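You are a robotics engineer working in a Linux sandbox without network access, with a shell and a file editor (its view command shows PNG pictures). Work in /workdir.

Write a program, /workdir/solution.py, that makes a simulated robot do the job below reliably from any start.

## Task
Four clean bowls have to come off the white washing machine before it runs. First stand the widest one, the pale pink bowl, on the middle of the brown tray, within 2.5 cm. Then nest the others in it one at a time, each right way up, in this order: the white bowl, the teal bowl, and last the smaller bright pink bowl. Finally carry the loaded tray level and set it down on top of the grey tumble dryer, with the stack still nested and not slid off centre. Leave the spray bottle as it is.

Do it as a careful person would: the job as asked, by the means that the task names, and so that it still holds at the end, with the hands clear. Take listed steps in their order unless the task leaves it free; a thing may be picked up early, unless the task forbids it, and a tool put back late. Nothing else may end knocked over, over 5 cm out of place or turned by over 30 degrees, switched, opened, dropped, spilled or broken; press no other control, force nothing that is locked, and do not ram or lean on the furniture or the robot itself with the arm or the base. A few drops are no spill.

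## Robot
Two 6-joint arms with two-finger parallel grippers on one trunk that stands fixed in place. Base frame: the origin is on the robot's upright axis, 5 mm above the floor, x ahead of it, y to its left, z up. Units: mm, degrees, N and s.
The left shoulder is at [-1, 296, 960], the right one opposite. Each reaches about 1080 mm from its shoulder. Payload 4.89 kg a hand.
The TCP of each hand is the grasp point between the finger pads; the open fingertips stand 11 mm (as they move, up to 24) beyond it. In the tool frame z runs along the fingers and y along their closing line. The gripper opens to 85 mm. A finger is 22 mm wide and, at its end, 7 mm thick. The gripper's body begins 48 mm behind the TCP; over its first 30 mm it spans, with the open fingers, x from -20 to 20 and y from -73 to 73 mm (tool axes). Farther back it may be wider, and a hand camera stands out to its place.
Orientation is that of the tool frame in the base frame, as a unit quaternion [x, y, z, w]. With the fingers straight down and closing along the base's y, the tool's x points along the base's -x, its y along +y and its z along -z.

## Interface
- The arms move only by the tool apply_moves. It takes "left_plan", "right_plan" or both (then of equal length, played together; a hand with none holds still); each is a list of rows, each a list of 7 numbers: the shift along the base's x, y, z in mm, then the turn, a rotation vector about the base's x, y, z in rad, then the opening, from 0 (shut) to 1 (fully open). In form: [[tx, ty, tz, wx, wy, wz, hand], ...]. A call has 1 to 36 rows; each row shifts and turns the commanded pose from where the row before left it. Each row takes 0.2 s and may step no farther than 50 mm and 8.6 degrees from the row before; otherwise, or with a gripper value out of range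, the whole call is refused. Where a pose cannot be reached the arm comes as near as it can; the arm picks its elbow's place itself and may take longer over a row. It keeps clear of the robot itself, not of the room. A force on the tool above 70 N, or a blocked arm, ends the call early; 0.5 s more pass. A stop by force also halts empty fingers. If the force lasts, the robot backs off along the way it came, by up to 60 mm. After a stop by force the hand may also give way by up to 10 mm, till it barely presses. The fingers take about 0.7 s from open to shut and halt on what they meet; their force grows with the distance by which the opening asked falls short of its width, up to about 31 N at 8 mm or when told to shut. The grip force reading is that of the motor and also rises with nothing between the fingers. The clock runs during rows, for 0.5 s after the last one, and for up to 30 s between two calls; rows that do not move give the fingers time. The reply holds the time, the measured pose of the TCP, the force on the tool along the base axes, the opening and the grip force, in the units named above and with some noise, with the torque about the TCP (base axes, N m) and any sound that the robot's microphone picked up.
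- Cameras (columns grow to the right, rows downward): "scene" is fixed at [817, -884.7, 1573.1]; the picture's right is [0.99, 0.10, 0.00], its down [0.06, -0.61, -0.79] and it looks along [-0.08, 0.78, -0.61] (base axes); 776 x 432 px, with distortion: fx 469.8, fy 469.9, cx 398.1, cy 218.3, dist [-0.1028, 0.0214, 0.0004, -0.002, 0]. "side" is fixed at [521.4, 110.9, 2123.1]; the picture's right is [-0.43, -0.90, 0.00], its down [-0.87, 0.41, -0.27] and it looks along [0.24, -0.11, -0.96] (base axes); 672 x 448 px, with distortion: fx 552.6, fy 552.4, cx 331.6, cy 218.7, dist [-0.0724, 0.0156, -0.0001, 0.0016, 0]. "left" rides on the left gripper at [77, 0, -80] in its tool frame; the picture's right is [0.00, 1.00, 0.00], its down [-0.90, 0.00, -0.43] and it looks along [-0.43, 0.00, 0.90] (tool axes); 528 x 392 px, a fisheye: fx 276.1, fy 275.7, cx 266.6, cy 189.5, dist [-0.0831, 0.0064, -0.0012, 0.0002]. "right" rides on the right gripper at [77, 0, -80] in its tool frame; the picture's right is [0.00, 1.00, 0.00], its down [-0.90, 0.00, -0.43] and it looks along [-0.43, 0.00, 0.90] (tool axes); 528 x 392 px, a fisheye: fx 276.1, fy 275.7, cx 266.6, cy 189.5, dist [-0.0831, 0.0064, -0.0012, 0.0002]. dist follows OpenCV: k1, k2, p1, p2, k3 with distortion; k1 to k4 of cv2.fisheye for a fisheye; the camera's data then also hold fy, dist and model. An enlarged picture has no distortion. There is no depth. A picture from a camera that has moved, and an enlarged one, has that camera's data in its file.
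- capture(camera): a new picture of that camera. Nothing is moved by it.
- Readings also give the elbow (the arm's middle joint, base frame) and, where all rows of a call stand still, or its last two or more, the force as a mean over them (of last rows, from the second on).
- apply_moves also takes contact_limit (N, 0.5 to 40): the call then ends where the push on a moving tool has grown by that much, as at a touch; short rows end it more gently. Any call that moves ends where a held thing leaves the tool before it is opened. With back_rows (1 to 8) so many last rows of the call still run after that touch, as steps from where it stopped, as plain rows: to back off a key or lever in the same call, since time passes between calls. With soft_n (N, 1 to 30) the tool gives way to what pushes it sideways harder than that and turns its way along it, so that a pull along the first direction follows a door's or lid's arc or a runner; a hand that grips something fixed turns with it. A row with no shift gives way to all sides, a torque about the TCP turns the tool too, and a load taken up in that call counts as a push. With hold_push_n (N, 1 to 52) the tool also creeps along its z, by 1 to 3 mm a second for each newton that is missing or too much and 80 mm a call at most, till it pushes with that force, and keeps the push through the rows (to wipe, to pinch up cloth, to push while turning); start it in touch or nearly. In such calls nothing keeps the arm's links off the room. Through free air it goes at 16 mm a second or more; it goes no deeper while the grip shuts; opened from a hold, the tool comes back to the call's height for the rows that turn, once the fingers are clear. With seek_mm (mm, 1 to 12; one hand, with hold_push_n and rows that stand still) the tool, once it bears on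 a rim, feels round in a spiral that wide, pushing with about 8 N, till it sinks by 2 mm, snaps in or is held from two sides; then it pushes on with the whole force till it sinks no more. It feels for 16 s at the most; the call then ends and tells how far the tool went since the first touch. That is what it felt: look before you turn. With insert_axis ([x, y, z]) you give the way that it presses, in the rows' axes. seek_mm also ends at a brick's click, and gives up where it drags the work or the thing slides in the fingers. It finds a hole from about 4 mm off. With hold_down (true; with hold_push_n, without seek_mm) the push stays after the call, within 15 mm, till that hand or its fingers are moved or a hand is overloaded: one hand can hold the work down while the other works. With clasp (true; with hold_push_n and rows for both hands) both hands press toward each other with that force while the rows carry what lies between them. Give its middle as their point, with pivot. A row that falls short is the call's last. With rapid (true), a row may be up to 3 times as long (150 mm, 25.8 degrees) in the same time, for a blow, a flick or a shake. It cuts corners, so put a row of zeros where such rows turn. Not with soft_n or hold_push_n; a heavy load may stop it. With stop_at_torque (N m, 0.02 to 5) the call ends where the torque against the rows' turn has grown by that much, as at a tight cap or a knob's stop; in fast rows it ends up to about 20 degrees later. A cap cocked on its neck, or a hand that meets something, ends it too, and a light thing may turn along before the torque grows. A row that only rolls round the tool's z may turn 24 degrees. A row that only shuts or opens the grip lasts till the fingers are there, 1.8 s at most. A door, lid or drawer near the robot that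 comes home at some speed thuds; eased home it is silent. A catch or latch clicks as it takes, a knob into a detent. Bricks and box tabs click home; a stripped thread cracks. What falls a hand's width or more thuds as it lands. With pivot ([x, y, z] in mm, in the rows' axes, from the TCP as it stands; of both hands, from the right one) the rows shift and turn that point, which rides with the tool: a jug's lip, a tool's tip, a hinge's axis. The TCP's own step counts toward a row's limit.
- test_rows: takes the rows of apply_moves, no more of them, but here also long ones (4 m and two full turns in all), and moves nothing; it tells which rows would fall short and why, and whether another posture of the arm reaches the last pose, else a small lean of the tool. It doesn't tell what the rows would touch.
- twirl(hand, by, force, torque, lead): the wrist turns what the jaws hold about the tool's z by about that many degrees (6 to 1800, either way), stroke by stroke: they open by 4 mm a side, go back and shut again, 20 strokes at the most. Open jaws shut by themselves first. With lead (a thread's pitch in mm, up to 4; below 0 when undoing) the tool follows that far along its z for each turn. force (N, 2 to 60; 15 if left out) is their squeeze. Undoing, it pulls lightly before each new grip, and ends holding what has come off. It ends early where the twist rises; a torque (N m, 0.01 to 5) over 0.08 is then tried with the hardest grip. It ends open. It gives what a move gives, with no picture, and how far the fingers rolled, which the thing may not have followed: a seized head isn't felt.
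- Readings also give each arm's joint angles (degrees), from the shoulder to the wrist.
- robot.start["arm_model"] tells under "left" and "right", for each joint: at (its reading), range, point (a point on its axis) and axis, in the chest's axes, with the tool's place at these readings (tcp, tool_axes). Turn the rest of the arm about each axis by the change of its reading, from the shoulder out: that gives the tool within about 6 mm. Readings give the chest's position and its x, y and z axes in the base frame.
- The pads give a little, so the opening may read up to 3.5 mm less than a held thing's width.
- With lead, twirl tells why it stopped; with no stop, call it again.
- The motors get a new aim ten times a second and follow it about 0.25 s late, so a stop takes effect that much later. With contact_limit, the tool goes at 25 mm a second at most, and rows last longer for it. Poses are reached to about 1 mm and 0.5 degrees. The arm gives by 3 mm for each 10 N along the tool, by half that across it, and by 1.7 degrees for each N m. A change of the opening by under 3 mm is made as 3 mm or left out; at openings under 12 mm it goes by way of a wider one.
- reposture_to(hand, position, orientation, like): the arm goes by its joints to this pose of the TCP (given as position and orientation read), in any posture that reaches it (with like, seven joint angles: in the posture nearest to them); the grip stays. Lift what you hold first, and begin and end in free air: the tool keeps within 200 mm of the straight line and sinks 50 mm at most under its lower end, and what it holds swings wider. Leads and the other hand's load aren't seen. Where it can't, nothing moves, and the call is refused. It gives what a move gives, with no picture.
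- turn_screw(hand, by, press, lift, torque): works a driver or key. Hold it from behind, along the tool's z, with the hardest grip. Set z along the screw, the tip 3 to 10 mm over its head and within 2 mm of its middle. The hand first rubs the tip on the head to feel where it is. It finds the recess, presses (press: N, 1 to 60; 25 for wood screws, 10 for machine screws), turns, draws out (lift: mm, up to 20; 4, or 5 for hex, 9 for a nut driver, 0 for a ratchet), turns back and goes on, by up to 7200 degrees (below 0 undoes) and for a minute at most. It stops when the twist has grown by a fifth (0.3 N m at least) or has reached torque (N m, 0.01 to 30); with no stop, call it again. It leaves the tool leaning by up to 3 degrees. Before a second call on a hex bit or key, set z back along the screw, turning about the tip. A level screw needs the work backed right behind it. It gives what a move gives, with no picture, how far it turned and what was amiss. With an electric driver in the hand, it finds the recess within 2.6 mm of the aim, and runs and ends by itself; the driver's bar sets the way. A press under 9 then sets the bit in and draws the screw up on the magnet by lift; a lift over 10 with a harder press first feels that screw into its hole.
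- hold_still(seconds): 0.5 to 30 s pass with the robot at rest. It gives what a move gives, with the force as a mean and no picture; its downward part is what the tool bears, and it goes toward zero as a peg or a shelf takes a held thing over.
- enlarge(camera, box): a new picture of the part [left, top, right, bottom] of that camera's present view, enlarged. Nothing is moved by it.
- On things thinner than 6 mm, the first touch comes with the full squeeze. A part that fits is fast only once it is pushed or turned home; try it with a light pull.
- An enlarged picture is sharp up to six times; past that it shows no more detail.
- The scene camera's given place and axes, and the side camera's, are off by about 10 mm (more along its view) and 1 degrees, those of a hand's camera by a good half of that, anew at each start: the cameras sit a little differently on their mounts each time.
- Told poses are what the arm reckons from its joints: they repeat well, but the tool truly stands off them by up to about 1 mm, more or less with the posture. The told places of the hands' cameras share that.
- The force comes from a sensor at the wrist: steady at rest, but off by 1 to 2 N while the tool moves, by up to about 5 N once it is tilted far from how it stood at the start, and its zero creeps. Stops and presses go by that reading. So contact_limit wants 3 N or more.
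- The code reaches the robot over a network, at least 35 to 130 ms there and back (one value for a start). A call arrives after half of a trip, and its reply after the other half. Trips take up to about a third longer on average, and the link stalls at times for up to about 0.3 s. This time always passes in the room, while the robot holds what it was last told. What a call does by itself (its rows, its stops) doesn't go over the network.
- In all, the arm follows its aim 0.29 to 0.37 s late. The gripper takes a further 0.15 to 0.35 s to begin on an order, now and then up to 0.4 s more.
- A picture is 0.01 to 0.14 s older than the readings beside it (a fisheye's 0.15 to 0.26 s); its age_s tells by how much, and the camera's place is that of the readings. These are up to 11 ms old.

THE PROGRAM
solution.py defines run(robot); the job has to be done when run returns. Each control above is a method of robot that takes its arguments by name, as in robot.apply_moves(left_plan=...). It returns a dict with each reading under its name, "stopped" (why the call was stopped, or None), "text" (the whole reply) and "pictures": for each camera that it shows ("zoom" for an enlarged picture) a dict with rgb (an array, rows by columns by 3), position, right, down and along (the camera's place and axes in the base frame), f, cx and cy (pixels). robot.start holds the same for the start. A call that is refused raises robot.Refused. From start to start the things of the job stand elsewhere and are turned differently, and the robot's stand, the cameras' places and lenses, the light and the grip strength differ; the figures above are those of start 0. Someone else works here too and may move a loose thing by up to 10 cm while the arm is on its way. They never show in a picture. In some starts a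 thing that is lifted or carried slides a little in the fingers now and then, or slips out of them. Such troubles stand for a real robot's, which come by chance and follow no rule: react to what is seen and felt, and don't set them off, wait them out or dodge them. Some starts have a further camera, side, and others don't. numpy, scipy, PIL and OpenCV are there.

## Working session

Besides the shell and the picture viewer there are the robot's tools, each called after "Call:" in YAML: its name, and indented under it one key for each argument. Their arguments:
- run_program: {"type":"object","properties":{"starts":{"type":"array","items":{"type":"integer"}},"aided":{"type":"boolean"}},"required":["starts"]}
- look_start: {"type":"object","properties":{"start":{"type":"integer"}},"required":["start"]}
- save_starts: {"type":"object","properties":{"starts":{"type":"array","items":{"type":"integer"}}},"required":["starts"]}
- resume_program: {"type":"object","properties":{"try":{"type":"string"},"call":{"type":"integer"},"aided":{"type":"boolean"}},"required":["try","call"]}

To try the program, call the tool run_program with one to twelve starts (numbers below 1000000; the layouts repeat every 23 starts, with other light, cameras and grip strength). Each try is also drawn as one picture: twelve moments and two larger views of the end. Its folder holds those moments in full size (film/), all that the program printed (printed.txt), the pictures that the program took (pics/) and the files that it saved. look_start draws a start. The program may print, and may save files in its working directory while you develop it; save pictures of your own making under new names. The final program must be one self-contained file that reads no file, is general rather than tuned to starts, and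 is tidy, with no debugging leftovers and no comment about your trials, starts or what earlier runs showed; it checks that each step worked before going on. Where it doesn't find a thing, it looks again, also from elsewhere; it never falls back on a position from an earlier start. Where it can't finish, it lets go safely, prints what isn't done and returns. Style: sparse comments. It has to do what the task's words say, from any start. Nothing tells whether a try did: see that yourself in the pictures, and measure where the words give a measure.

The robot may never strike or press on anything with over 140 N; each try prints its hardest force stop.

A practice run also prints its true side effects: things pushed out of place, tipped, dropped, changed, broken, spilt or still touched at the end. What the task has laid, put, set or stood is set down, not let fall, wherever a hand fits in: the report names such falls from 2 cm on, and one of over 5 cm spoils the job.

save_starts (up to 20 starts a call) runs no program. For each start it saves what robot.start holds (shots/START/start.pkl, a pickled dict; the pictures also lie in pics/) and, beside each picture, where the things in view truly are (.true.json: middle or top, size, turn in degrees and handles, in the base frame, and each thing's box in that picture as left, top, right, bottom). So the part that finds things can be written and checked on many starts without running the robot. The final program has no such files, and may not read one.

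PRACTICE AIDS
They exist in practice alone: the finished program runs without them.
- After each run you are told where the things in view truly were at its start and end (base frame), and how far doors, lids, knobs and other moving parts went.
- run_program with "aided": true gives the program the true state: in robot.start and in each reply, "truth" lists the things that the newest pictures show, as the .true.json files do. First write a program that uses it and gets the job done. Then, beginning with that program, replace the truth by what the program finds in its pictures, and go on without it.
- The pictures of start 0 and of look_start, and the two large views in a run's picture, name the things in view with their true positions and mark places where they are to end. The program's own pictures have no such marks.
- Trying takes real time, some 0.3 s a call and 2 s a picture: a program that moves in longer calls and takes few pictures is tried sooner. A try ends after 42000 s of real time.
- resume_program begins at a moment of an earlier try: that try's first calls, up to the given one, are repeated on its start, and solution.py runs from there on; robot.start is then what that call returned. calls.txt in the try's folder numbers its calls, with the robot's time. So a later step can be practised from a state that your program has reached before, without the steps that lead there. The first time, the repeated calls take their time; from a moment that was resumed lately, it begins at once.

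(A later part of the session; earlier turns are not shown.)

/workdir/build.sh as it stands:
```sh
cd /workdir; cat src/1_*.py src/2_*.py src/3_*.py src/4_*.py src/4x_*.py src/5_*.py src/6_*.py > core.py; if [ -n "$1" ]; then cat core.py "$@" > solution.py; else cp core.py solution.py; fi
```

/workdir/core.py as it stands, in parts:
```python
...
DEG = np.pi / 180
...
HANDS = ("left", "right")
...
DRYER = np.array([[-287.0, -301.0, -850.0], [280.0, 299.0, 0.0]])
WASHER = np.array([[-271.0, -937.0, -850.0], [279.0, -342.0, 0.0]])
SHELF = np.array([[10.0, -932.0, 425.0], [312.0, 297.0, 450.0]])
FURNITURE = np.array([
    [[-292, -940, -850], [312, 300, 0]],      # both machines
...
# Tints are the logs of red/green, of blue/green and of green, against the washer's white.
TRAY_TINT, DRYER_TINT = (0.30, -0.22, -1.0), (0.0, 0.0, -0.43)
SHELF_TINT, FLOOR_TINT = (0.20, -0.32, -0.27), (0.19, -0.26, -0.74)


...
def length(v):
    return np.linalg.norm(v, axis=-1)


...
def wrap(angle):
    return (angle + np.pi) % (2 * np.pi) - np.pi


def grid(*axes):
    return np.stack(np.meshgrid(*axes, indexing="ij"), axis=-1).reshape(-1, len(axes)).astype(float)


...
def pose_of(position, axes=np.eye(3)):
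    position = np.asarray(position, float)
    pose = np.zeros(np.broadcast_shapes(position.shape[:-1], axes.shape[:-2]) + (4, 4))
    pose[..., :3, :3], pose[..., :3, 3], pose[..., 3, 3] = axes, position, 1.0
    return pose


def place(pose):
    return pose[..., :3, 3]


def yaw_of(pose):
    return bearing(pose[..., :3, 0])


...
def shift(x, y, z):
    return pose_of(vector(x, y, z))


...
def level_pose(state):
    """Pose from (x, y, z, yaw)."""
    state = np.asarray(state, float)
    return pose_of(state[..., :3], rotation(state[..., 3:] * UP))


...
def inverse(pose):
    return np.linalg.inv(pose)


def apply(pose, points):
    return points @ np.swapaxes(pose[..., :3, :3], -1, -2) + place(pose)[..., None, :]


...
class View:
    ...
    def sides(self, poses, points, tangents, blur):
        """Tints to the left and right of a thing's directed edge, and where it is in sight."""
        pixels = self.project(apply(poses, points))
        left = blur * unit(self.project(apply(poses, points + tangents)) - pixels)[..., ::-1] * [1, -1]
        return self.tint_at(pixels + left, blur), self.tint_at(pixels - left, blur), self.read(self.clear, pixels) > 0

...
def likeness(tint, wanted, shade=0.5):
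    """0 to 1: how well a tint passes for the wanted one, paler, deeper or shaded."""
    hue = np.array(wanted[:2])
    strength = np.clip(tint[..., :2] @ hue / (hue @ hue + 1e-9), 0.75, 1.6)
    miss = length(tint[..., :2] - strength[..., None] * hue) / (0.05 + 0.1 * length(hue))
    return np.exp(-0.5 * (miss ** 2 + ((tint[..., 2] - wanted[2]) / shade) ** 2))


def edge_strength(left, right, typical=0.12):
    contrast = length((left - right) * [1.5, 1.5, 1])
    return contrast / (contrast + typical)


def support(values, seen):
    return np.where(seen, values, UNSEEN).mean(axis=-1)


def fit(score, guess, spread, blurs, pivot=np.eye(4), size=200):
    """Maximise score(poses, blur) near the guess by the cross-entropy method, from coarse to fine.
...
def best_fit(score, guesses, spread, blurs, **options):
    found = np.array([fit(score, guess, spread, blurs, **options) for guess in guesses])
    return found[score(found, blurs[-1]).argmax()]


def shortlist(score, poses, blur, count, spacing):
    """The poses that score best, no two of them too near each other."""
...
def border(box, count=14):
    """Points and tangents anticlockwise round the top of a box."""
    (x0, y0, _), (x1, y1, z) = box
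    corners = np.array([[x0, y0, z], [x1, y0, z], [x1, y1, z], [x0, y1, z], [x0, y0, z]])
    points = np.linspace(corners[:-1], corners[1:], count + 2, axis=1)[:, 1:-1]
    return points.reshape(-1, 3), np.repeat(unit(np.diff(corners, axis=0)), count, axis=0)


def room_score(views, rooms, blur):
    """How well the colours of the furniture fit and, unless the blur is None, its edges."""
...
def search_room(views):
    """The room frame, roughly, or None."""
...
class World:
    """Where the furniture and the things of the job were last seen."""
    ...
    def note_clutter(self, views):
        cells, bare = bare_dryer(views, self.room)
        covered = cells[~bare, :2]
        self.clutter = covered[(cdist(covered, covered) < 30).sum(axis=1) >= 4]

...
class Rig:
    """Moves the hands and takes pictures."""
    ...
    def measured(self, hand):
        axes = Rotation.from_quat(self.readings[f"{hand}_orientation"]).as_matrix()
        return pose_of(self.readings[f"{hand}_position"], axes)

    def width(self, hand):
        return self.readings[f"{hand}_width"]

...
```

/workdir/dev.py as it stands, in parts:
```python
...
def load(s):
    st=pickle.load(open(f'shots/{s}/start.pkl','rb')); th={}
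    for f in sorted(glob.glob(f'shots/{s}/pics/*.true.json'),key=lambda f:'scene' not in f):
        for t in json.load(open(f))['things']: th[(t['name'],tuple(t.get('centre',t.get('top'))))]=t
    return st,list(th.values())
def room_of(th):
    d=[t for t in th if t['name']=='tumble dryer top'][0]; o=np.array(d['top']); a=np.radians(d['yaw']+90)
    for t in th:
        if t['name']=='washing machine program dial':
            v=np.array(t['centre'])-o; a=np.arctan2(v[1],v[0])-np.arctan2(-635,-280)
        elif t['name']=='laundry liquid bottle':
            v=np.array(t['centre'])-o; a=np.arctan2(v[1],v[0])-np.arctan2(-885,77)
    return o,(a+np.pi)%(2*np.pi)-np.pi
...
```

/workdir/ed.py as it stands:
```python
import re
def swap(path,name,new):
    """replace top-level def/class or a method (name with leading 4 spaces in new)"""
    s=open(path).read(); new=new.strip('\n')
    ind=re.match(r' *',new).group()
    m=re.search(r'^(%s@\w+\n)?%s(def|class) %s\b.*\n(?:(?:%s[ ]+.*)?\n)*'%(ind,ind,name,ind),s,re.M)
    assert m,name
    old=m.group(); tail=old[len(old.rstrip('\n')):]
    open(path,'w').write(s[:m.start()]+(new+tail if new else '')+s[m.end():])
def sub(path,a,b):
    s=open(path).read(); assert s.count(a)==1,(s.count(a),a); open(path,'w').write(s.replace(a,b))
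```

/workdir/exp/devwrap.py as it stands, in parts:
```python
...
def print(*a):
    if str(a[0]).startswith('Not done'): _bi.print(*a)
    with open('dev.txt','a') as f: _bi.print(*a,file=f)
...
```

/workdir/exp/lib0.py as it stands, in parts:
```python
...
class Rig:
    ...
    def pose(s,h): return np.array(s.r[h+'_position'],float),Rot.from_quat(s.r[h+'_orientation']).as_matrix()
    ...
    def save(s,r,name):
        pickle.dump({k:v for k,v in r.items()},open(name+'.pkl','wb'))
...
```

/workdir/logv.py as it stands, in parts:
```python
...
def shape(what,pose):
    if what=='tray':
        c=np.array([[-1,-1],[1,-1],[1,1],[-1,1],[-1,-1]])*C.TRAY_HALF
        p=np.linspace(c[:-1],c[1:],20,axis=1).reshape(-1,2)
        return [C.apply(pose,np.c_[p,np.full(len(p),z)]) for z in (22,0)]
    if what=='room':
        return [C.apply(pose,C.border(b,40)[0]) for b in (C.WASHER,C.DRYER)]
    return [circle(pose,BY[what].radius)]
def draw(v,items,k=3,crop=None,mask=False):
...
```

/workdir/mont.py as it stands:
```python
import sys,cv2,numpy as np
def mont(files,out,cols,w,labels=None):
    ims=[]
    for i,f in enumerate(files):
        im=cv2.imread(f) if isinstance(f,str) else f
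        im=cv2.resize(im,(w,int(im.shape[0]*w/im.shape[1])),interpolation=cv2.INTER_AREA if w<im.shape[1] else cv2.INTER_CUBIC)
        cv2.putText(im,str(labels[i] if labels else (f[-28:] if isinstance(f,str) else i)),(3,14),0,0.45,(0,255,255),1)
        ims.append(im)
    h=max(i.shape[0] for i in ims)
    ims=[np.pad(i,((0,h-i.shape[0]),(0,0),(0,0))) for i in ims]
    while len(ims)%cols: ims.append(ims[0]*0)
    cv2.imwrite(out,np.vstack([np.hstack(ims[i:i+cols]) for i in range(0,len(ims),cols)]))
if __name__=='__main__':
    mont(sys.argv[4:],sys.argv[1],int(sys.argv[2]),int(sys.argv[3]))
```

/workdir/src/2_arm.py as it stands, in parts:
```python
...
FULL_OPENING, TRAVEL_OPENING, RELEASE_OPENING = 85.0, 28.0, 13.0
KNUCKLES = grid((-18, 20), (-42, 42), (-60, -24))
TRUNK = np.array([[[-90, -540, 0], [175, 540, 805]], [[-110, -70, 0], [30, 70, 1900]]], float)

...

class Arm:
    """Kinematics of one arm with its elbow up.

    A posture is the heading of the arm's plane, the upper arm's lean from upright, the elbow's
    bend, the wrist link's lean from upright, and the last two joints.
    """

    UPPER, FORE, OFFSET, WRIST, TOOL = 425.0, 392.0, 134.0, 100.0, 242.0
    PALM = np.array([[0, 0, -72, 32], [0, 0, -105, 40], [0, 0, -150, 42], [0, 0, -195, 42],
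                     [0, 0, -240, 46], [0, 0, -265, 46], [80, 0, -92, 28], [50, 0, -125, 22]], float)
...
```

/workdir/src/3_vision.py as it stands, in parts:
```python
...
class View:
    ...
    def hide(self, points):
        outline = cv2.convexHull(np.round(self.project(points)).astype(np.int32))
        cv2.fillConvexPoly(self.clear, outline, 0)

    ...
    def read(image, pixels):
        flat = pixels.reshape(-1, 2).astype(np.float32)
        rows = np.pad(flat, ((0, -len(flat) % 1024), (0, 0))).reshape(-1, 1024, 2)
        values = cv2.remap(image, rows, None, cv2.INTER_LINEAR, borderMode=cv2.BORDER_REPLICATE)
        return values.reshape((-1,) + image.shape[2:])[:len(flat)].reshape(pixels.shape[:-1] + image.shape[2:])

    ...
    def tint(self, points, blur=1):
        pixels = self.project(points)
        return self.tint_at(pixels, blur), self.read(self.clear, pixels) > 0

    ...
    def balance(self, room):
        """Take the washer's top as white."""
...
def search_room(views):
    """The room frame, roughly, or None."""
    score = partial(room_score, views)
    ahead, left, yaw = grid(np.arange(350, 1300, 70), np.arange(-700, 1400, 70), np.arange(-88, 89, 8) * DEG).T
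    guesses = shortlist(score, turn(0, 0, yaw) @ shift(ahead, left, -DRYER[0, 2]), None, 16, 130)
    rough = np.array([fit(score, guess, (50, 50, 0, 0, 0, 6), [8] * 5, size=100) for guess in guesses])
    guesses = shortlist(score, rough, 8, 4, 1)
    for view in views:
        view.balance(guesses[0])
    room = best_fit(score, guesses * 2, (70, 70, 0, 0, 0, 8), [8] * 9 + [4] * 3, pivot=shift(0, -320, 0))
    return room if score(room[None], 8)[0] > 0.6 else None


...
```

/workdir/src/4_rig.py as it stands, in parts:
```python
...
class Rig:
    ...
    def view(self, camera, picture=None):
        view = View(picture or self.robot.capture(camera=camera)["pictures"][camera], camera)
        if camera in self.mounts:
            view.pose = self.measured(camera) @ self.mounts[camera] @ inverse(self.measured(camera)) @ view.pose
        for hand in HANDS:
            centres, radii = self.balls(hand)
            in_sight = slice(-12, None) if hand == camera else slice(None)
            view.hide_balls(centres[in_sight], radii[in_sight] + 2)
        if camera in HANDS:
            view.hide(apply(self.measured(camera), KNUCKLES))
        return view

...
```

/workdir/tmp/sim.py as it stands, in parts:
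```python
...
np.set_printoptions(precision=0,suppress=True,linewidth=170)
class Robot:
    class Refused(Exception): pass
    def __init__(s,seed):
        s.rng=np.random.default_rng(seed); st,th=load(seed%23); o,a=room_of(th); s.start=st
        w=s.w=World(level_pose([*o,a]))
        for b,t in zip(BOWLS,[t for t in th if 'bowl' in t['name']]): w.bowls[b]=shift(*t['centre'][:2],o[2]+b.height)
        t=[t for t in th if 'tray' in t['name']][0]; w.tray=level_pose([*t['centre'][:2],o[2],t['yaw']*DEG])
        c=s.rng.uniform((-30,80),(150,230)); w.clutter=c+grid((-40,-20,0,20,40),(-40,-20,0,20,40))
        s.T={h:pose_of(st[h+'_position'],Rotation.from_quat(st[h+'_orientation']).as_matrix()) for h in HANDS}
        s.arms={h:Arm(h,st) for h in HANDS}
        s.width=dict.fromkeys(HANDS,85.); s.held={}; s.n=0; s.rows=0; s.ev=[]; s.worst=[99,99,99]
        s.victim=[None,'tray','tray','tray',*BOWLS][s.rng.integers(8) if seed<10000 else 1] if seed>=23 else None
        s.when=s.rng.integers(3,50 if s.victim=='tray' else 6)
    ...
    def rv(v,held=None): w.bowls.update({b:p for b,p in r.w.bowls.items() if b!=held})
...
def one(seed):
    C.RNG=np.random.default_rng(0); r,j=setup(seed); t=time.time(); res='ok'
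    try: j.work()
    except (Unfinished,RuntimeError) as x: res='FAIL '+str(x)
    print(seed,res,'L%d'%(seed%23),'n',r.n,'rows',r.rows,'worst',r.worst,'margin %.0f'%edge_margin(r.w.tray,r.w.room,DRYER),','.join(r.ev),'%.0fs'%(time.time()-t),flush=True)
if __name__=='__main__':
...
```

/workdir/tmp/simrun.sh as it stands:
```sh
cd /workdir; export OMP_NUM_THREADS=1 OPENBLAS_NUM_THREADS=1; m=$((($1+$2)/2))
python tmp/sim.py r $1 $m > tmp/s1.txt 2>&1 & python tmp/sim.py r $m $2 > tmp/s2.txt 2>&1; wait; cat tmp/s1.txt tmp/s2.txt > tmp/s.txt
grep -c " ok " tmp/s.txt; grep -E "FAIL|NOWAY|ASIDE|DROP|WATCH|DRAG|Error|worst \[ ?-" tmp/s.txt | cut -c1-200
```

```bash
cd /workdir && cat > tmp/roomtest.py <<'EOF'
import sys,os,time; sys.path.insert(0,'.')
import dev, core as C
from core import *
np.set_printoptions(precision=0,suppress=True,linewidth=170)
class R: pass
for s in sorted(map(int,os.listdir('shots')))[int(sys.argv[1])::2]:
    st,th=dev.load(s); o,a=dev.room_of(th); true=level_pose([*o,a]); r=R(); r.start=st; rig=Rig(r); P=st['pictures']; q=[]
    for hand in HANDS:
        view, tool, opening = rig.view(hand, P[hand]), rig.measured(hand), rig.width(hand)
        score = partial(pad_score, [view, view], opening)
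        offsets = grid(np.arange(-16, 17), np.arange(-16, 17), np.arange(-32, 33, 2)) @ view.pose[:3, :3].T
        seen = best_fit(score, shortlist(score, pose_of(offsets) @ tool, 2, 6, 1), (1, 1, 1, 0, 0, 0), (2, 2, 1, 1, 1))
        rig.mounts[hand]=inverse(seen)@tool; q.append(('%.2f'%score(seen[None],1)[0],place(seen-tool)@view.pose[:3,:3]))
    views=[rig.view(c,P[c]) for c in('scene',*HANDS)]
    room=search_room(views)
    if room is None: print(s,'NONE 999 99',q,room_score(views,true[None],8)); continue
    w=World(room); w.note_clutter(views)
    print(s,'%.2f'%room_score(views,room[None],8)[0],'%.0f'%length(apply(room-true,np.array([DRYER[1],WASHER[0]*[1,1,0],SHELF[0]]))).max(),'%.1f'%(wrap(yaw_of(room)-a)/DEG),len(w.clutter),*q[0],*q[1],flush=True)
EOF
export OMP_NUM_THREADS=1 OPENBLAS_NUM_THREADS=1; time (python tmp/roomtest.py 0 > tmp/a0.txt & python tmp/roomtest.py 1 > tmp/a1.txt; wait); cat tmp/a0.txt tmp/a1.txt > tmp/room.txt; wc -l tmp/room.txt; sort -k3 -n -r tmp/room.txt | head -6; echo; sort -k2 -n tmp/room.txt | head -5; echo; sort -k5 -n -r tmp/room.txt | head -4; echo;  sort -k5 -n tmp/room.txt | head -3; grep -oE "0\.[0-9]+ \[[^]]*\]" tmp/room.txt | sort -n | head -5
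python - <<'EOF'
import numpy as np,core as C,dev,os
from collections import defaultdict
d=defaultdict(list)
for s in sorted(map(int,os.listdir('shots'))):
    st,th=dev.load(s); o,a=dev.room_of(th)
    d[s%23,int(o[0]),int(o[1])].append(s)
n=defaultdict(list)
for k,v in d.items(): n[k[0]].append((k[1:],v))
print({k:v for k,v in n.items() if len(v)>1})
EOF
```

```text
112 tmp/room.txt
293 0.87 192 -1.5 81 0.69 [-8.  6. -6.] 0.70 [ 2.  3. -2.]
17 0.84 167 -0.3 131 0.62 [ 1. -1. -3.] 0.68 [  5.   0. -11.]
261 0.85 81 -3.9 99 0.62 [-4.  2. -1.] 0.62 [1. 4. 3.]
6 0.85 58 2.4 107 0.67 [-6. -5. -2.] 0.63 [ 4. -2.  5.]
284 0.80 51 -2.6 149 0.71 [ 3.  1. -7.] 0.67 [  2.   2. -10.]
51 0.90 50 -1.9 112 0.70 [ 4.  4. -2.] 0.69 [-3. -0.  4.]

278 0.75 21 0.6 290 0.66 [ 2. -8. -1.] 0.63 [-7. -2. -2.]
27 0.76 12 -0.2 152 0.67 [ -1.  -7. -21.] 0.65 [0. 3. 8.]
28 0.77 23 -0.5 77 0.70 [ 1. -0. -4.] 0.63 [ 2. -2. -1.]
283 0.77 17 -0.3 114 0.65 [ 0. -2. -2.] 0.61 [ 4. -1. -6.]
0 0.78 14 -0.4 292 0.64 [-3. -3. -3.] 0.67 [ 2.  1. -1.]

281 0.85 10 0.2 523 0.69 [-3.  6. -4.] 0.69 [ 8.  2. -9.]
0 0.78 14 -0.4 292 0.64 [-3. -3. -3.] 0.67 [ 2.  1. -1.]
278 0.75 21 0.6 290 0.66 [ 2. -8. -1.] 0.63 [-7. -2. -2.]
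241 0.81 27 -0.7 263 0.65 [ 2. -2. -2.] 0.69 [ 2. -2. -8.]

87 0.85 29 0.2 8 0.55 [ 3. -4. 13.] 0.67 [-3. -3. -2.]
14 0.95 20 -0.8 12 0.62 [-4. -1. -0.] 0.62 [-2. -1. -4.]
267 0.88 32 -1.2 14 0.64 [3. 3. 1.] 0.60 [ 7. -2. 14.]
0.55 [ 3. -4. 13.]
0.55 [2. 2. 5.]
0.57 [ 3. -4.  2.]
0.57 [-1.  2. -8.]
0.57 [-2. -6.  2.]
{0: [((981, 406), [0, 23]), ((936, 460), [230, 276]), ((982, 406), [253])], 1: [((884, 402), [1, 231, 254, 277]), ((884, 401), [24])], 5: [((1024, -200), [5, 28, 74, 258, 281]), ((200, 1024), [51])], 8: [((863, 498), [8, 261, 284]), ((862, 498), [31]), ((868, 398), [238])], 9: [((927, 376), [9, 285]), ((927, 377), [239, 262])], 10: [((911, 387), [10, 240, 263]), ((911, 386), [286])], 13: [((986, 427), [13, 243]), ((359, 965), [266, 289])], 15: [((922, -397), [15, 130, 153, 199]), ((397, 922), [38, 61, 84, 176])], 18: [((803, 740), [18, 156, 179]), ((869, 545), [41, 64, 87, 133, 202])]}
real	4m22.041s
user	8m35.593s
sys	0m0.505s
```

```bash
cd /workdir && cat > tmp/rv.py <<'EOF'
import sys,os,time,pickle; sys.path.insert(0,'.')
import dev, core as C, logv
from core import *
from mont import mont
class R: pass
def views_of(s):
    st,th=dev.load(s); o,a=dev.room_of(th); true=level_pose([*o,a]); r=R(); r.start=st; rig=Rig(r); P=st['pictures']
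    f=f'shots/{s}/mounts.pkl'
    if os.path.exists(f): rig.mounts=pickle.load(open(f,'rb'))
    else:
        for hand in HANDS:
            view, tool, opening = rig.view(hand, P[hand]), rig.measured(hand), rig.width(hand)
            score = partial(pad_score, [view, view], opening)
            offsets = grid(np.arange(-16, 17), np.arange(-16, 17), np.arange(-32, 33, 2)) @ view.pose[:3, :3].T
            seen = best_fit(score, shortlist(score, pose_of(offsets) @ tool, 2, 6, 1), (1, 1, 1, 0, 0, 0), (2, 2, 1, 1, 1))
            rig.mounts[hand]=inverse(seen)@tool
        pickle.dump(rig.mounts,open(f,'wb'))
    return [rig.view(c,P[c]) for c in('scene',*HANDS)],true
if __name__=='__main__':
    ims=[];lab=[]
    for s in map(int,sys.argv[1:]):
        out=[]
        for k in range(4):
            views,true=views_of(s); room=search_room(views); out.append(room)
            print(s,room_score(views,np.array([room,true]),8),place(inverse(true)@room),[v.white for v in views])
        room=max(out,key=lambda r:length(place(r-true)))
        for v in views: ims.append(logv.draw(v,[(p,(0,255,0)) for p in logv.shape('room',true)]+[(p,(255,0,0)) for p in logv.shape('room',room)],1,None,True)); lab.append(str(s))
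    mont(ims,'tmp/v.png',3,520,lab)
EOF
python tmp/rv.py 293 17 281
```

```text
293 [0.87 0.88] [182.36 -15.23   1.  ] [array([5.35, 5.25, 5.15], dtype=float32), array([5.58, 5.55, 5.48], dtype=float32), array([5.51, 5.46, 5.38], dtype=float32)]
293 [0.88 0.88] [ 2.13 -6.63  1.  ] [array([5.35, 5.25, 5.15], dtype=float32), array([5.58, 5.55, 5.48], dtype=float32), array([5.51, 5.46, 5.38], dtype=float32)]
293 [0.87 0.88] [182.04 -15.13   1.  ] [array([5.35, 5.25, 5.15], dtype=float32), array([5.58, 5.55, 5.48], dtype=float32), array([5.51, 5.46, 5.38], dtype=float32)]
293 [0.87 0.88] [182.26 -14.99   1.  ] [array([5.35, 5.25, 5.15], dtype=float32), array([5.58, 5.55, 5.47], dtype=float32), array([5.51, 5.46, 5.38], dtype=float32)]
17 [0.84 0.83] [163.85   3.76   7.  ] [array([5.31, 5.26, 5.17], dtype=float32), array([5.46, 5.32, 5.21], dtype=float32), array([5.46, 5.49, 5.45], dtype=float32)]
17 [0.85 0.83] [5.38 4.28 7.  ] [array([5.31, 5.25, 5.17], dtype=float32), array([5.46, 5.32, 5.21], dtype=float32), array([5.46, 5.49, 5.45], dtype=float32)]
17 [0.84 0.83] [165.76   3.73   7.  ] [array([5.31, 5.26, 5.17], dtype=float32), array([5.46, 5.32, 5.21], dtype=float32), array([5.45, 5.48, 5.45], dtype=float32)]
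17 [0.85 0.83] [5.72 3.37 7.  ] [array([5.31, 5.26, 5.17], dtype=float32), array([5.46, 5.32, 5.21], dtype=float32), array([5.45, 5.49, 5.45], dtype=float32)]
281 [0.85 0.84] [-0.24  7.34 -5.  ] [array([5.43, 5.32, 5.22], dtype=float32), array([5.58, 5.58, 5.52], dtype=float32), array([5.49, 5.45, 5.38], dtype=float32)]
281 [0.85 0.84] [-0.2   7.34 -5.  ] [array([5.43, 5.32, 5.22], dtype=float32), array([5.58, 5.58, 5.52], dtype=float32), array([5.49, 5.45, 5.38], dtype=float32)]
281 [0.85 0.84] [ 0.38  8.16 -5.  ] [array([5.43, 5.32, 5.22], dtype=float32), array([5.58, 5.58, 5.52], dtype=float32), array([5.49, 5.45, 5.38], dtype=float32)]
281 [0.84 0.84] [ 0.52  6.94 -5.  ] [array([5.43, 5.32, 5.22], dtype=float32), array([5.58, 5.58, 5.51], dtype=float32), array([5.49, 5.45, 5.38], dtype=float32)]
```

View /workdir/tmp/v.png

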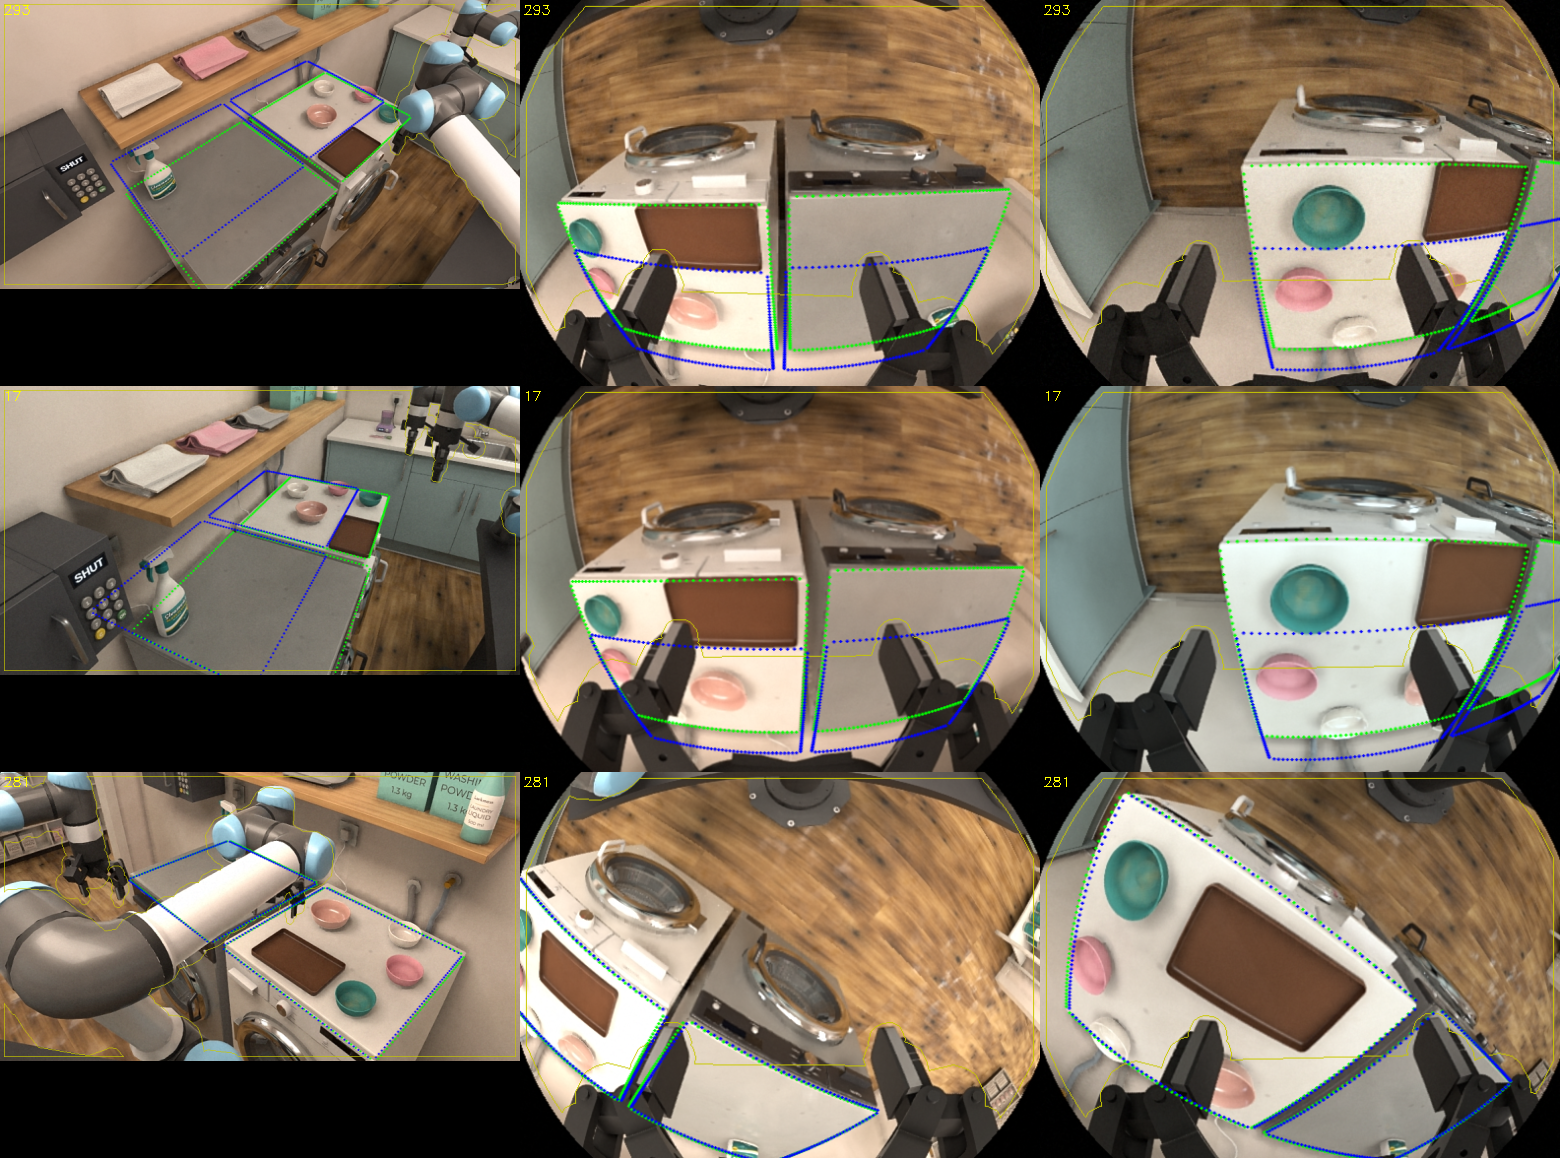

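```bash
cd /workdir && python - <<'EOF'
from ed import *
sub('src/2_arm.py','KNUCKLES = grid((-18, 20), (-42, 42), (-60, -24))\n','')
sub('src/2_arm.py','''class Arm:
''','''def gripper_links(opening):
    """Corners of the palm and of the two broad inner links, as the hand's own camera sees them."""
    half, back = opening / 2, 13 * (opening / FULL_OPENING) ** 3
    link = np.vstack([grid((-20, 20), (half + 6, half + 25), [-24 - back]), grid((-20, 20), (3, 30), [-80])])
    return grid((-20, 20), (-35, 35), (-80, -61)), link, link * [1, -1, 1]


class Arm:
''')
sub('src/4_rig.py','''        if camera in HANDS:
            view.hide(apply(self.measured(camera), KNUCKLES))
''','''        for corners in gripper_links(self.width(camera)) if camera in HANDS else ():
            view.hide(apply(self.measured(camera), corners))
''')
EOF
sh build.sh; python - <<'EOF'
import sys; sys.path.insert(0,'tmp')
import logv,core as C,numpy as np,rv,os
from mont import mont
log,V,_=logv.load('018_start106')
ims=[]
cam=C.pose_of([77,0,-80],np.column_stack([[0,1,0],[-.9,0,-.43],[-.43,0,.9]]))
for s in (17,27):
    views,true=rv.views_of(s); ims.append(logv.draw(views[1],[(C.apply(true,C.grid([-292],np.linspace(-270,270,12),[-15,-40,-70,-100,-130])),(0,255,0))],1,None,True))
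for n,w,o in ((23,'white bowl',28),(34,'white bowl',4)):
    e=[e for e in log if e['n']==n and e['what']==w][0]
    for k in e['views'][:1]:
        v=V(k); v.lens=dict(v.lens); v.lens['rgb']=(255*(v.lens['rgb']/255)**0.6).astype(np.uint8)
        for c in C.gripper_links(o): v.hide(C.apply(v.pose@C.inverse(cam),c))
        ims.append(logv.draw(v,[],1,None,True))
mont(ims,'tmp/v.png',2,640,['']*9)
np.set_printoptions(precision=2,suppress=True)
for s in range(12):
    views,true=rv.views_of(s)
    for v in views[:2]:
        v.balance(true); t,seen=v.tint(C.apply(true,C.grid([-292],np.linspace(-270,270,12),[-60,-100])),2)
        print(s,v.camera,int(C.place(C.inverse(true)@v.pose)[0]),seen.sum(),np.percentile(t,[20,50,80],axis=0).T.ravel())
EOF
```

```text
0 scene -51 24 [-0.05 -0.04 -0.01  0.    0.04  0.05 -0.36 -0.12  0.18]
0 left -554 24 [ 0.09  0.13  0.17 -0.14 -0.1  -0.05 -1.64 -1.46 -1.29]
1 scene -401 24 [-0.01  0.03  0.09 -0.11 -0.    0.01 -1.01 -0.82 -0.68]
1 left -423 24 [ 0.04  0.09  0.16 -0.16 -0.05 -0.02 -1.52 -1.25 -1.1 ]
2 scene -419 18 [-0.02 -0.    0.03 -0.04  0.01  0.02 -1.09 -0.67 -0.55]
2 left -539 24 [ 0.03  0.08  0.11 -0.1  -0.05  0.01 -1.64 -1.41 -1.03]
3 scene -272 24 [-0.02 -0.01  0.01 -0.02  0.    0.02 -0.6  -0.52 -0.48]
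3 left -441 24 [ 0.03  0.07  0.15 -0.16 -0.03  0.02 -1.55 -1.31 -1.18]
4 scene -275 16 [-0.02 -0.02 -0.01 -0.01  0.01  0.01 -0.42 -0.37 -0.3 ]
4 left -407 24 [ 0.04  0.08  0.15 -0.15 -0.03 -0.01 -1.37 -1.03 -0.8 ]
5 scene -572 18 [-0.01  0.02  0.07 -0.05 -0.01  0.01 -1.19 -0.96 -0.45]
5 left -665 24 [ 0.07  0.09  0.11 -0.06 -0.04  0.01 -1.63 -1.52 -1.38]
6 scene -392 14 [-0.02 -0.    0.03 -0.01  0.01  0.02 -0.92 -0.72 -0.27]
6 left -361 1 [ 0.01  0.01  0.02  0.    0.01  0.01 -1.7  -1.44 -0.82]
7 scene -653 18 [ 0.    0.02  0.06 -0.05 -0.02  0.01 -1.29 -0.83 -0.65]
7 left -511 24 [ 0.08  0.13  0.17 -0.14 -0.07 -0.02 -1.53 -1.39 -1.23]
8 scene -263 15 [-0.01 -0.01 -0.01  0.01  0.01  0.01 -0.36 -0.34 -0.32]
8 left -426 24 [ 0.04  0.06  0.14 -0.13 -0.03  0.02 -1.47 -1.27 -1.09]
9 scene -175 24 [-0.02 -0.02 -0.02  0.01  0.01  0.02 -0.36 -0.33 -0.28]
9 left -523 24 [ 0.06  0.09  0.13 -0.12 -0.06 -0.01 -1.61 -1.43 -1.34]
10 scene -628 18 [-0.02 -0.01 -0.01  0.    0.01  0.01 -0.55 -0.45 -0.41]
10 left -582 24 [ 0.09  0.12  0.16 -0.1  -0.05 -0.01 -1.69 -1.6  -1.44]
11 scene -311 24 [-0.    0.02  0.08 -0.08 -0.01  0.   -1.03 -0.68 -0.55]
11 left -493 24 [ 0.05  0.09  0.13 -0.1  -0.06 -0.02 -1.6  -1.41 -1.22]
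```

View /workdir/tmp/v.png

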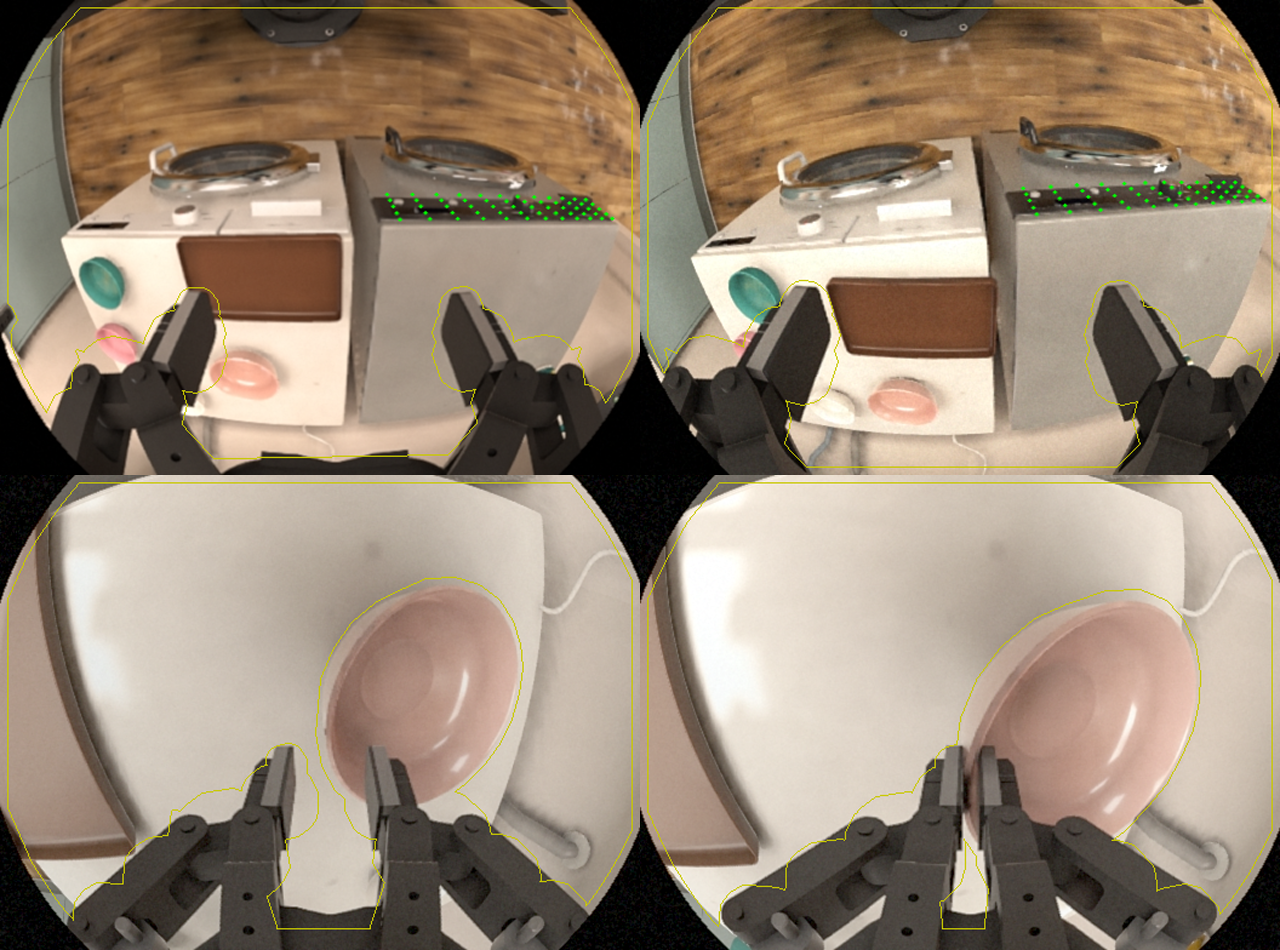

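```bash
cd /workdir && python - <<'EOF'
from ed import *
sub('src/2_arm.py','grid((-20, 20), (3, 30), [-80])','grid((-20, 20), (0, 30), [-80])')
sub('src/2_arm.py','grid((-20, 20), (-35, 35), (-80, -61))','grid((-20, 22), (-35, 35), (-80, -56))')
EOF
sh build.sh; cat > tmp/roomtune.py <<'EOF'
import sys,os; sys.path[:0]=['.','tmp']
import core as C, rv
from core import *
def make(strip,tray):
    def room_score(views, rooms, blur):
        floor = np.array([[-750, -950, -850], [-420, 300, -850]])
        parts = (WASHER, (0, 0, 0)), (DRYER, DRYER_TINT), (SHELF, SHELF_TINT), (floor, FLOOR_TINT)
        total = 0.0
        for view, (box, tint) in product(views, parts):
            spots = grid(*np.linspace(box[0] + 40, box[1] - 40, 5).T[:2], [box[1, 2]])
            found, seen = view.tint(apply(rooms, spots), 2)
            seen &= box is not SHELF or place(view.pose)[2] > SHELF[1, 2] - DRYER[0, 2]
            like=likeness(found, tint, 0.25)
            if box is WASHER and tray: like=np.maximum(like,tray*likeness(found,TRAY_TINT,0.25))
            total = total + support(like, seen) / 4
            if blur and box[1, 2] == 0:
                top, beyond, seen = view.sides(rooms, *border(box), blur)
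                total = total + support(edge_strength(top, beyond) * likeness(top, tint), seen) / 2
        if strip:
            for view in views:
                found, seen = view.tint(apply(rooms, grid([-292],np.linspace(-270,270,10),[-50,-100])), 2)
                total = total + strip*support(likeness(found,(0.07,-0.04,-1.35),0.35),seen)
        return total / len(views)
    return room_score
VAR=eval(sys.argv[1]); res=[]
for s in sorted(map(int,os.listdir('shots')))[int(sys.argv[2])::2]:
    row=[]
    for var in VAR:
        views,true=rv.views_of(s); C.room_score=f=make(*var); score=partial(f,views)
        err=lambda r:length(apply(r-true,np.array([DRYER[1],WASHER[0]*[1,1,0],SHELF[0]]))).max(axis=-1)
        room=search_room(views)
        t0=true.copy(); t0[2,3]=850
        found=np.array([fit(score,t0@shift(x,y,0),(40,40,0,0,0,4),[8]*5+[4]*2,pivot=shift(0,-320,0),size=80) for x,y in ((0,0),(90,0),(180,0),(-100,0),(0,100),(0,-100),(-200,0))]+[room])
        sc,e=score(found,4),err(found)
        row.append((s,e[-1],sc[e<60].max(initial=0)-sc[e>=60].max(initial=0),score(room[None],8)[0]))
    res.append(row)
np.save(f'tmp/tt{sys.argv[2]}.npy',res)
EOF
cat > tmp/rt.sh <<'EOF'
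export OMP_NUM_THREADS=1 OPENBLAS_NUM_THREADS=1
python tmp/roomtune.py "$1" 0 & python tmp/roomtune.py "$1" 1; wait
python - "$1" <<'EOP'
import numpy as np,sys
np.set_printoptions(precision=2,suppress=True,linewidth=170)
r=np.vstack([np.load(f'tmp/tt{i}.npy') for i in (0,1)]); print(len(r))
for i,v in enumerate(eval(sys.argv[1])):
    a=r[:,i]; print(v,'err',np.median(a[:,1]).round(),[(int(x[0]),int(x[1])) for x in a[np.argsort(-a[:,1])[:6]]],'margin',[(int(x[0]),float(round(x[2],3))) for x in a[np.argsort(a[:,2])[:6]]],'score',np.percentile(a[:,3],[0,50]))
EOP
EOF
time sh tmp/rt.sh "[(0.25,0),(0.25,0.7),(0.4,0)]"
```

```text
Still running in the background as job /tmp/bash_jobs.1000/628273630681 (pid 6593).
```

```bash
cat /tmp/bash_jobs.1000/628273630681/std*
```

```text
real	14m36.921s
user	28m41.419s
sys	0m1.085s
112
(0.25, 0) err 20.0 [(261, 79), (285, 48), (51, 47), (42, 43), (262, 43), (23, 41)] margin [(284, 0.019), (261, 0.041), (273, 0.066), (26, 0.079), (87, 0.093), (278, 0.096)] score [0.86 1.03]
(0.25, 0.7) err 20.0 [(284, 53), (285, 48), (23, 43), (262, 41), (52, 41), (51, 38)] margin [(26, 0.07), (283, 0.08), (87, 0.085), (23, 0.091), (273, 0.097), (24, 0.098)] score [0.87 1.05]
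(0.4, 0) err 20.0 [(284, 53), (42, 50), (285, 48), (61, 45), (262, 44), (51, 43)] margin [(65, 0.065), (4, 0.067), (285, 0.069), (278, 0.071), (24, 0.082), (23, 0.097)] score [0.91 1.09]
```

```bash
cd /workdir && python - <<'EOF'
from ed import *
swap('src/3_vision.py','room_score','''
def spots_on(box):
    return grid(*np.linspace(box[0] + 40, box[1] - 40, 5).T[:2], [box[1, 2]])


def room_score(views, rooms, blur):
    """How well the colours of the furniture fit and, unless the blur is None, its edges."""
    tops = (WASHER, WASHER_TINT), (DRYER, DRYER_TINT)
    landmarks = [(spots_on(box), tint, 0.25) for box, tint in (*tops, (SHELF, SHELF_TINT), (FLOOR, FLOOR_TINT))]
    landmarks.append((grid([DRYER[0, 0] - 5], np.linspace(-270, 270, 10), (-50, -100)), PANEL_TINT, 0.4))
    total = 0.0
    for view in views:
        for spots, tint, weight in landmarks:
            found, seen = view.tint(apply(rooms, spots), 2)
            seen &= place(view.pose)[2] > spots[0, 2] - FLOOR[1, 2]
            total += weight * support(likeness(found, tint, 0.27), seen)
        for box, tint in tops if blur else ():
            top, beyond, seen = view.sides(rooms, *border(box), blur)
            total += 0.5 * support(edge_strength(top, beyond) * likeness(top, tint), seen)
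    return total / len(views)
''')
sub('src/3_vision.py','shift(ahead, left, -DRYER[0, 2])','shift(ahead, left, -FLOOR[1, 2])')
sub('src/3_vision.py','score(room[None], 8)[0] > 0.6 else','score(room[None], 8)[0] > 0.72 else')
sub('src/1_geometry.py','FURNITURE = np','FLOOR = np.array([[-750.0, -950.0, -850.0], [-420.0, 300.0, -850.0]])\nFURNITURE = np')
sub('src/1_geometry.py','''TRAY_TINT, DRYER_TINT = (0.30, -0.22, -1.0), (0.0, 0.0, -0.43)
SHELF_TINT, FLOOR_TINT = (0.20, -0.32, -0.27), (0.19, -0.26, -0.74)
''','''WASHER_TINT, DRYER_TINT, PANEL_TINT = (0.0, 0.0, 0.0), (0.0, 0.0, -0.43), (0.07, -0.04, -1.35)
TRAY_TINT, SHELF_TINT, FLOOR_TINT = (0.30, -0.22, -1.0), (0.20, -0.32, -0.27), (0.19, -0.26, -0.74)
''')
s=open('tmp/sim.py').read()
s=s.replace("st,th=load(seed%23)","st,th=load(shot(seed))").replace("class Robot:","""import os
SHOTS=sorted(map(int,os.listdir('shots'))); ODD=[51,266,289,38,61,84,176,19,42,65,15,130,5,6,18,156,238]
def shot(seed): return seed if seed<1000 else ODD[seed%len(ODD)] if seed%10000>=5000 else SHOTS[seed%len(SHOTS)]
class Robot:""",1).replace("if seed>=23 else None","if seed>=1000 else None").replace("'L%d'%(seed%23)","'S%d/L%d'%(shot(seed),shot(seed)%23)")
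open('tmp/sim.py','w').write(s)
s=open('tmp/roomtest.py').read()
open('tmp/roomtest.py','w').write('''import sys,os; sys.path[:0]=['.','tmp']
import rv
from core import *
for s in sorted(map(int,os.listdir('shots')))[int(sys.argv[1])::2]:
    views,true=rv.views_of(s); room=search_room(views)
    if room is None: print(s,'0 999 99'); continue
    w=World(room); w.note_clutter(views)
    print(s,'%.2f'%room_score(views,room[None],8)[0],'%.0f'%length(apply(room-true,np.array([DRYER[1],WASHER[0]*[1,1,0],SHELF[0]]))).max(),'%.1f'%(wrap(yaw_of(room)-yaw_of(true))/DEG),len(w.clutter),flush=True)
''')
EOF
sh build.sh; export OMP_NUM_THREADS=1 OPENBLAS_NUM_THREADS=1; python tmp/roomtest.py 0 > tmp/a0.txt & python tmp/roomtest.py 1 > tmp/a1.txt; wait; cat tmp/a0.txt tmp/a1.txt > tmp/room.txt; sort -k3 -n -r tmp/room.txt | head -4;  sort -k2 -n tmp/room.txt | head -3; python tmp/sim.py 51 266 289 38 > tmp/a0.txt & python tmp/sim.py 61 84 176 238 42 > tmp/a1.txt; wait; cat tmp/a0.txt tmp/a1.txt
```

```text
285 0.99 48 -2.0 106
42 1.04 47 -0.8 137
51 1.03 46 0.2 108
262 1.07 44 1.4 46
283 0.90 20 -0.5 117
28 0.91 29 -1.2 79
0 0.92 14 -0.5 290
51 FAIL the hands cannot both reach the tray S51/L5 n 61 rows 539 worst [61.  8.  4.] margin -407  17s
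266 ok S266/L13 n 78 rows 741 worst [48. 10. 11.] margin 12 0/0@50 24/40@-50 6s
289 ok S289/L13 n 79 rows 744 worst [49. 10.  6.] margin 12 0/0@50 24/40@-50 6s
38 ok S38/L15 n 76 rows 735 worst [39.  7. 11.] margin 12 0/0@78 8/44@-78 7s
61 ok S61/L15 n 76 rows 734 worst [39.  7. 11.] margin 12 0/0@78 8/44@-78 7s
84 ok S84/L15 n 76 rows 731 worst [48.  7. 10.] margin 12 0/0@78 8/44@-78 6s
176 ok S176/L15 n 76 rows 739 worst [53.  7. 11.] margin 12 0/0@78 8/44@-78 8s
238 ok S238/L8 n 72 rows 677 worst [52. 13. 17.] margin 85 8/0 0/15 4s
42 ok S42/L19 n 76 rows 714 worst [29. 10.  2.] margin 12 0/15@79 24/50@-77,go,go,go,go,WATCH 40s
```

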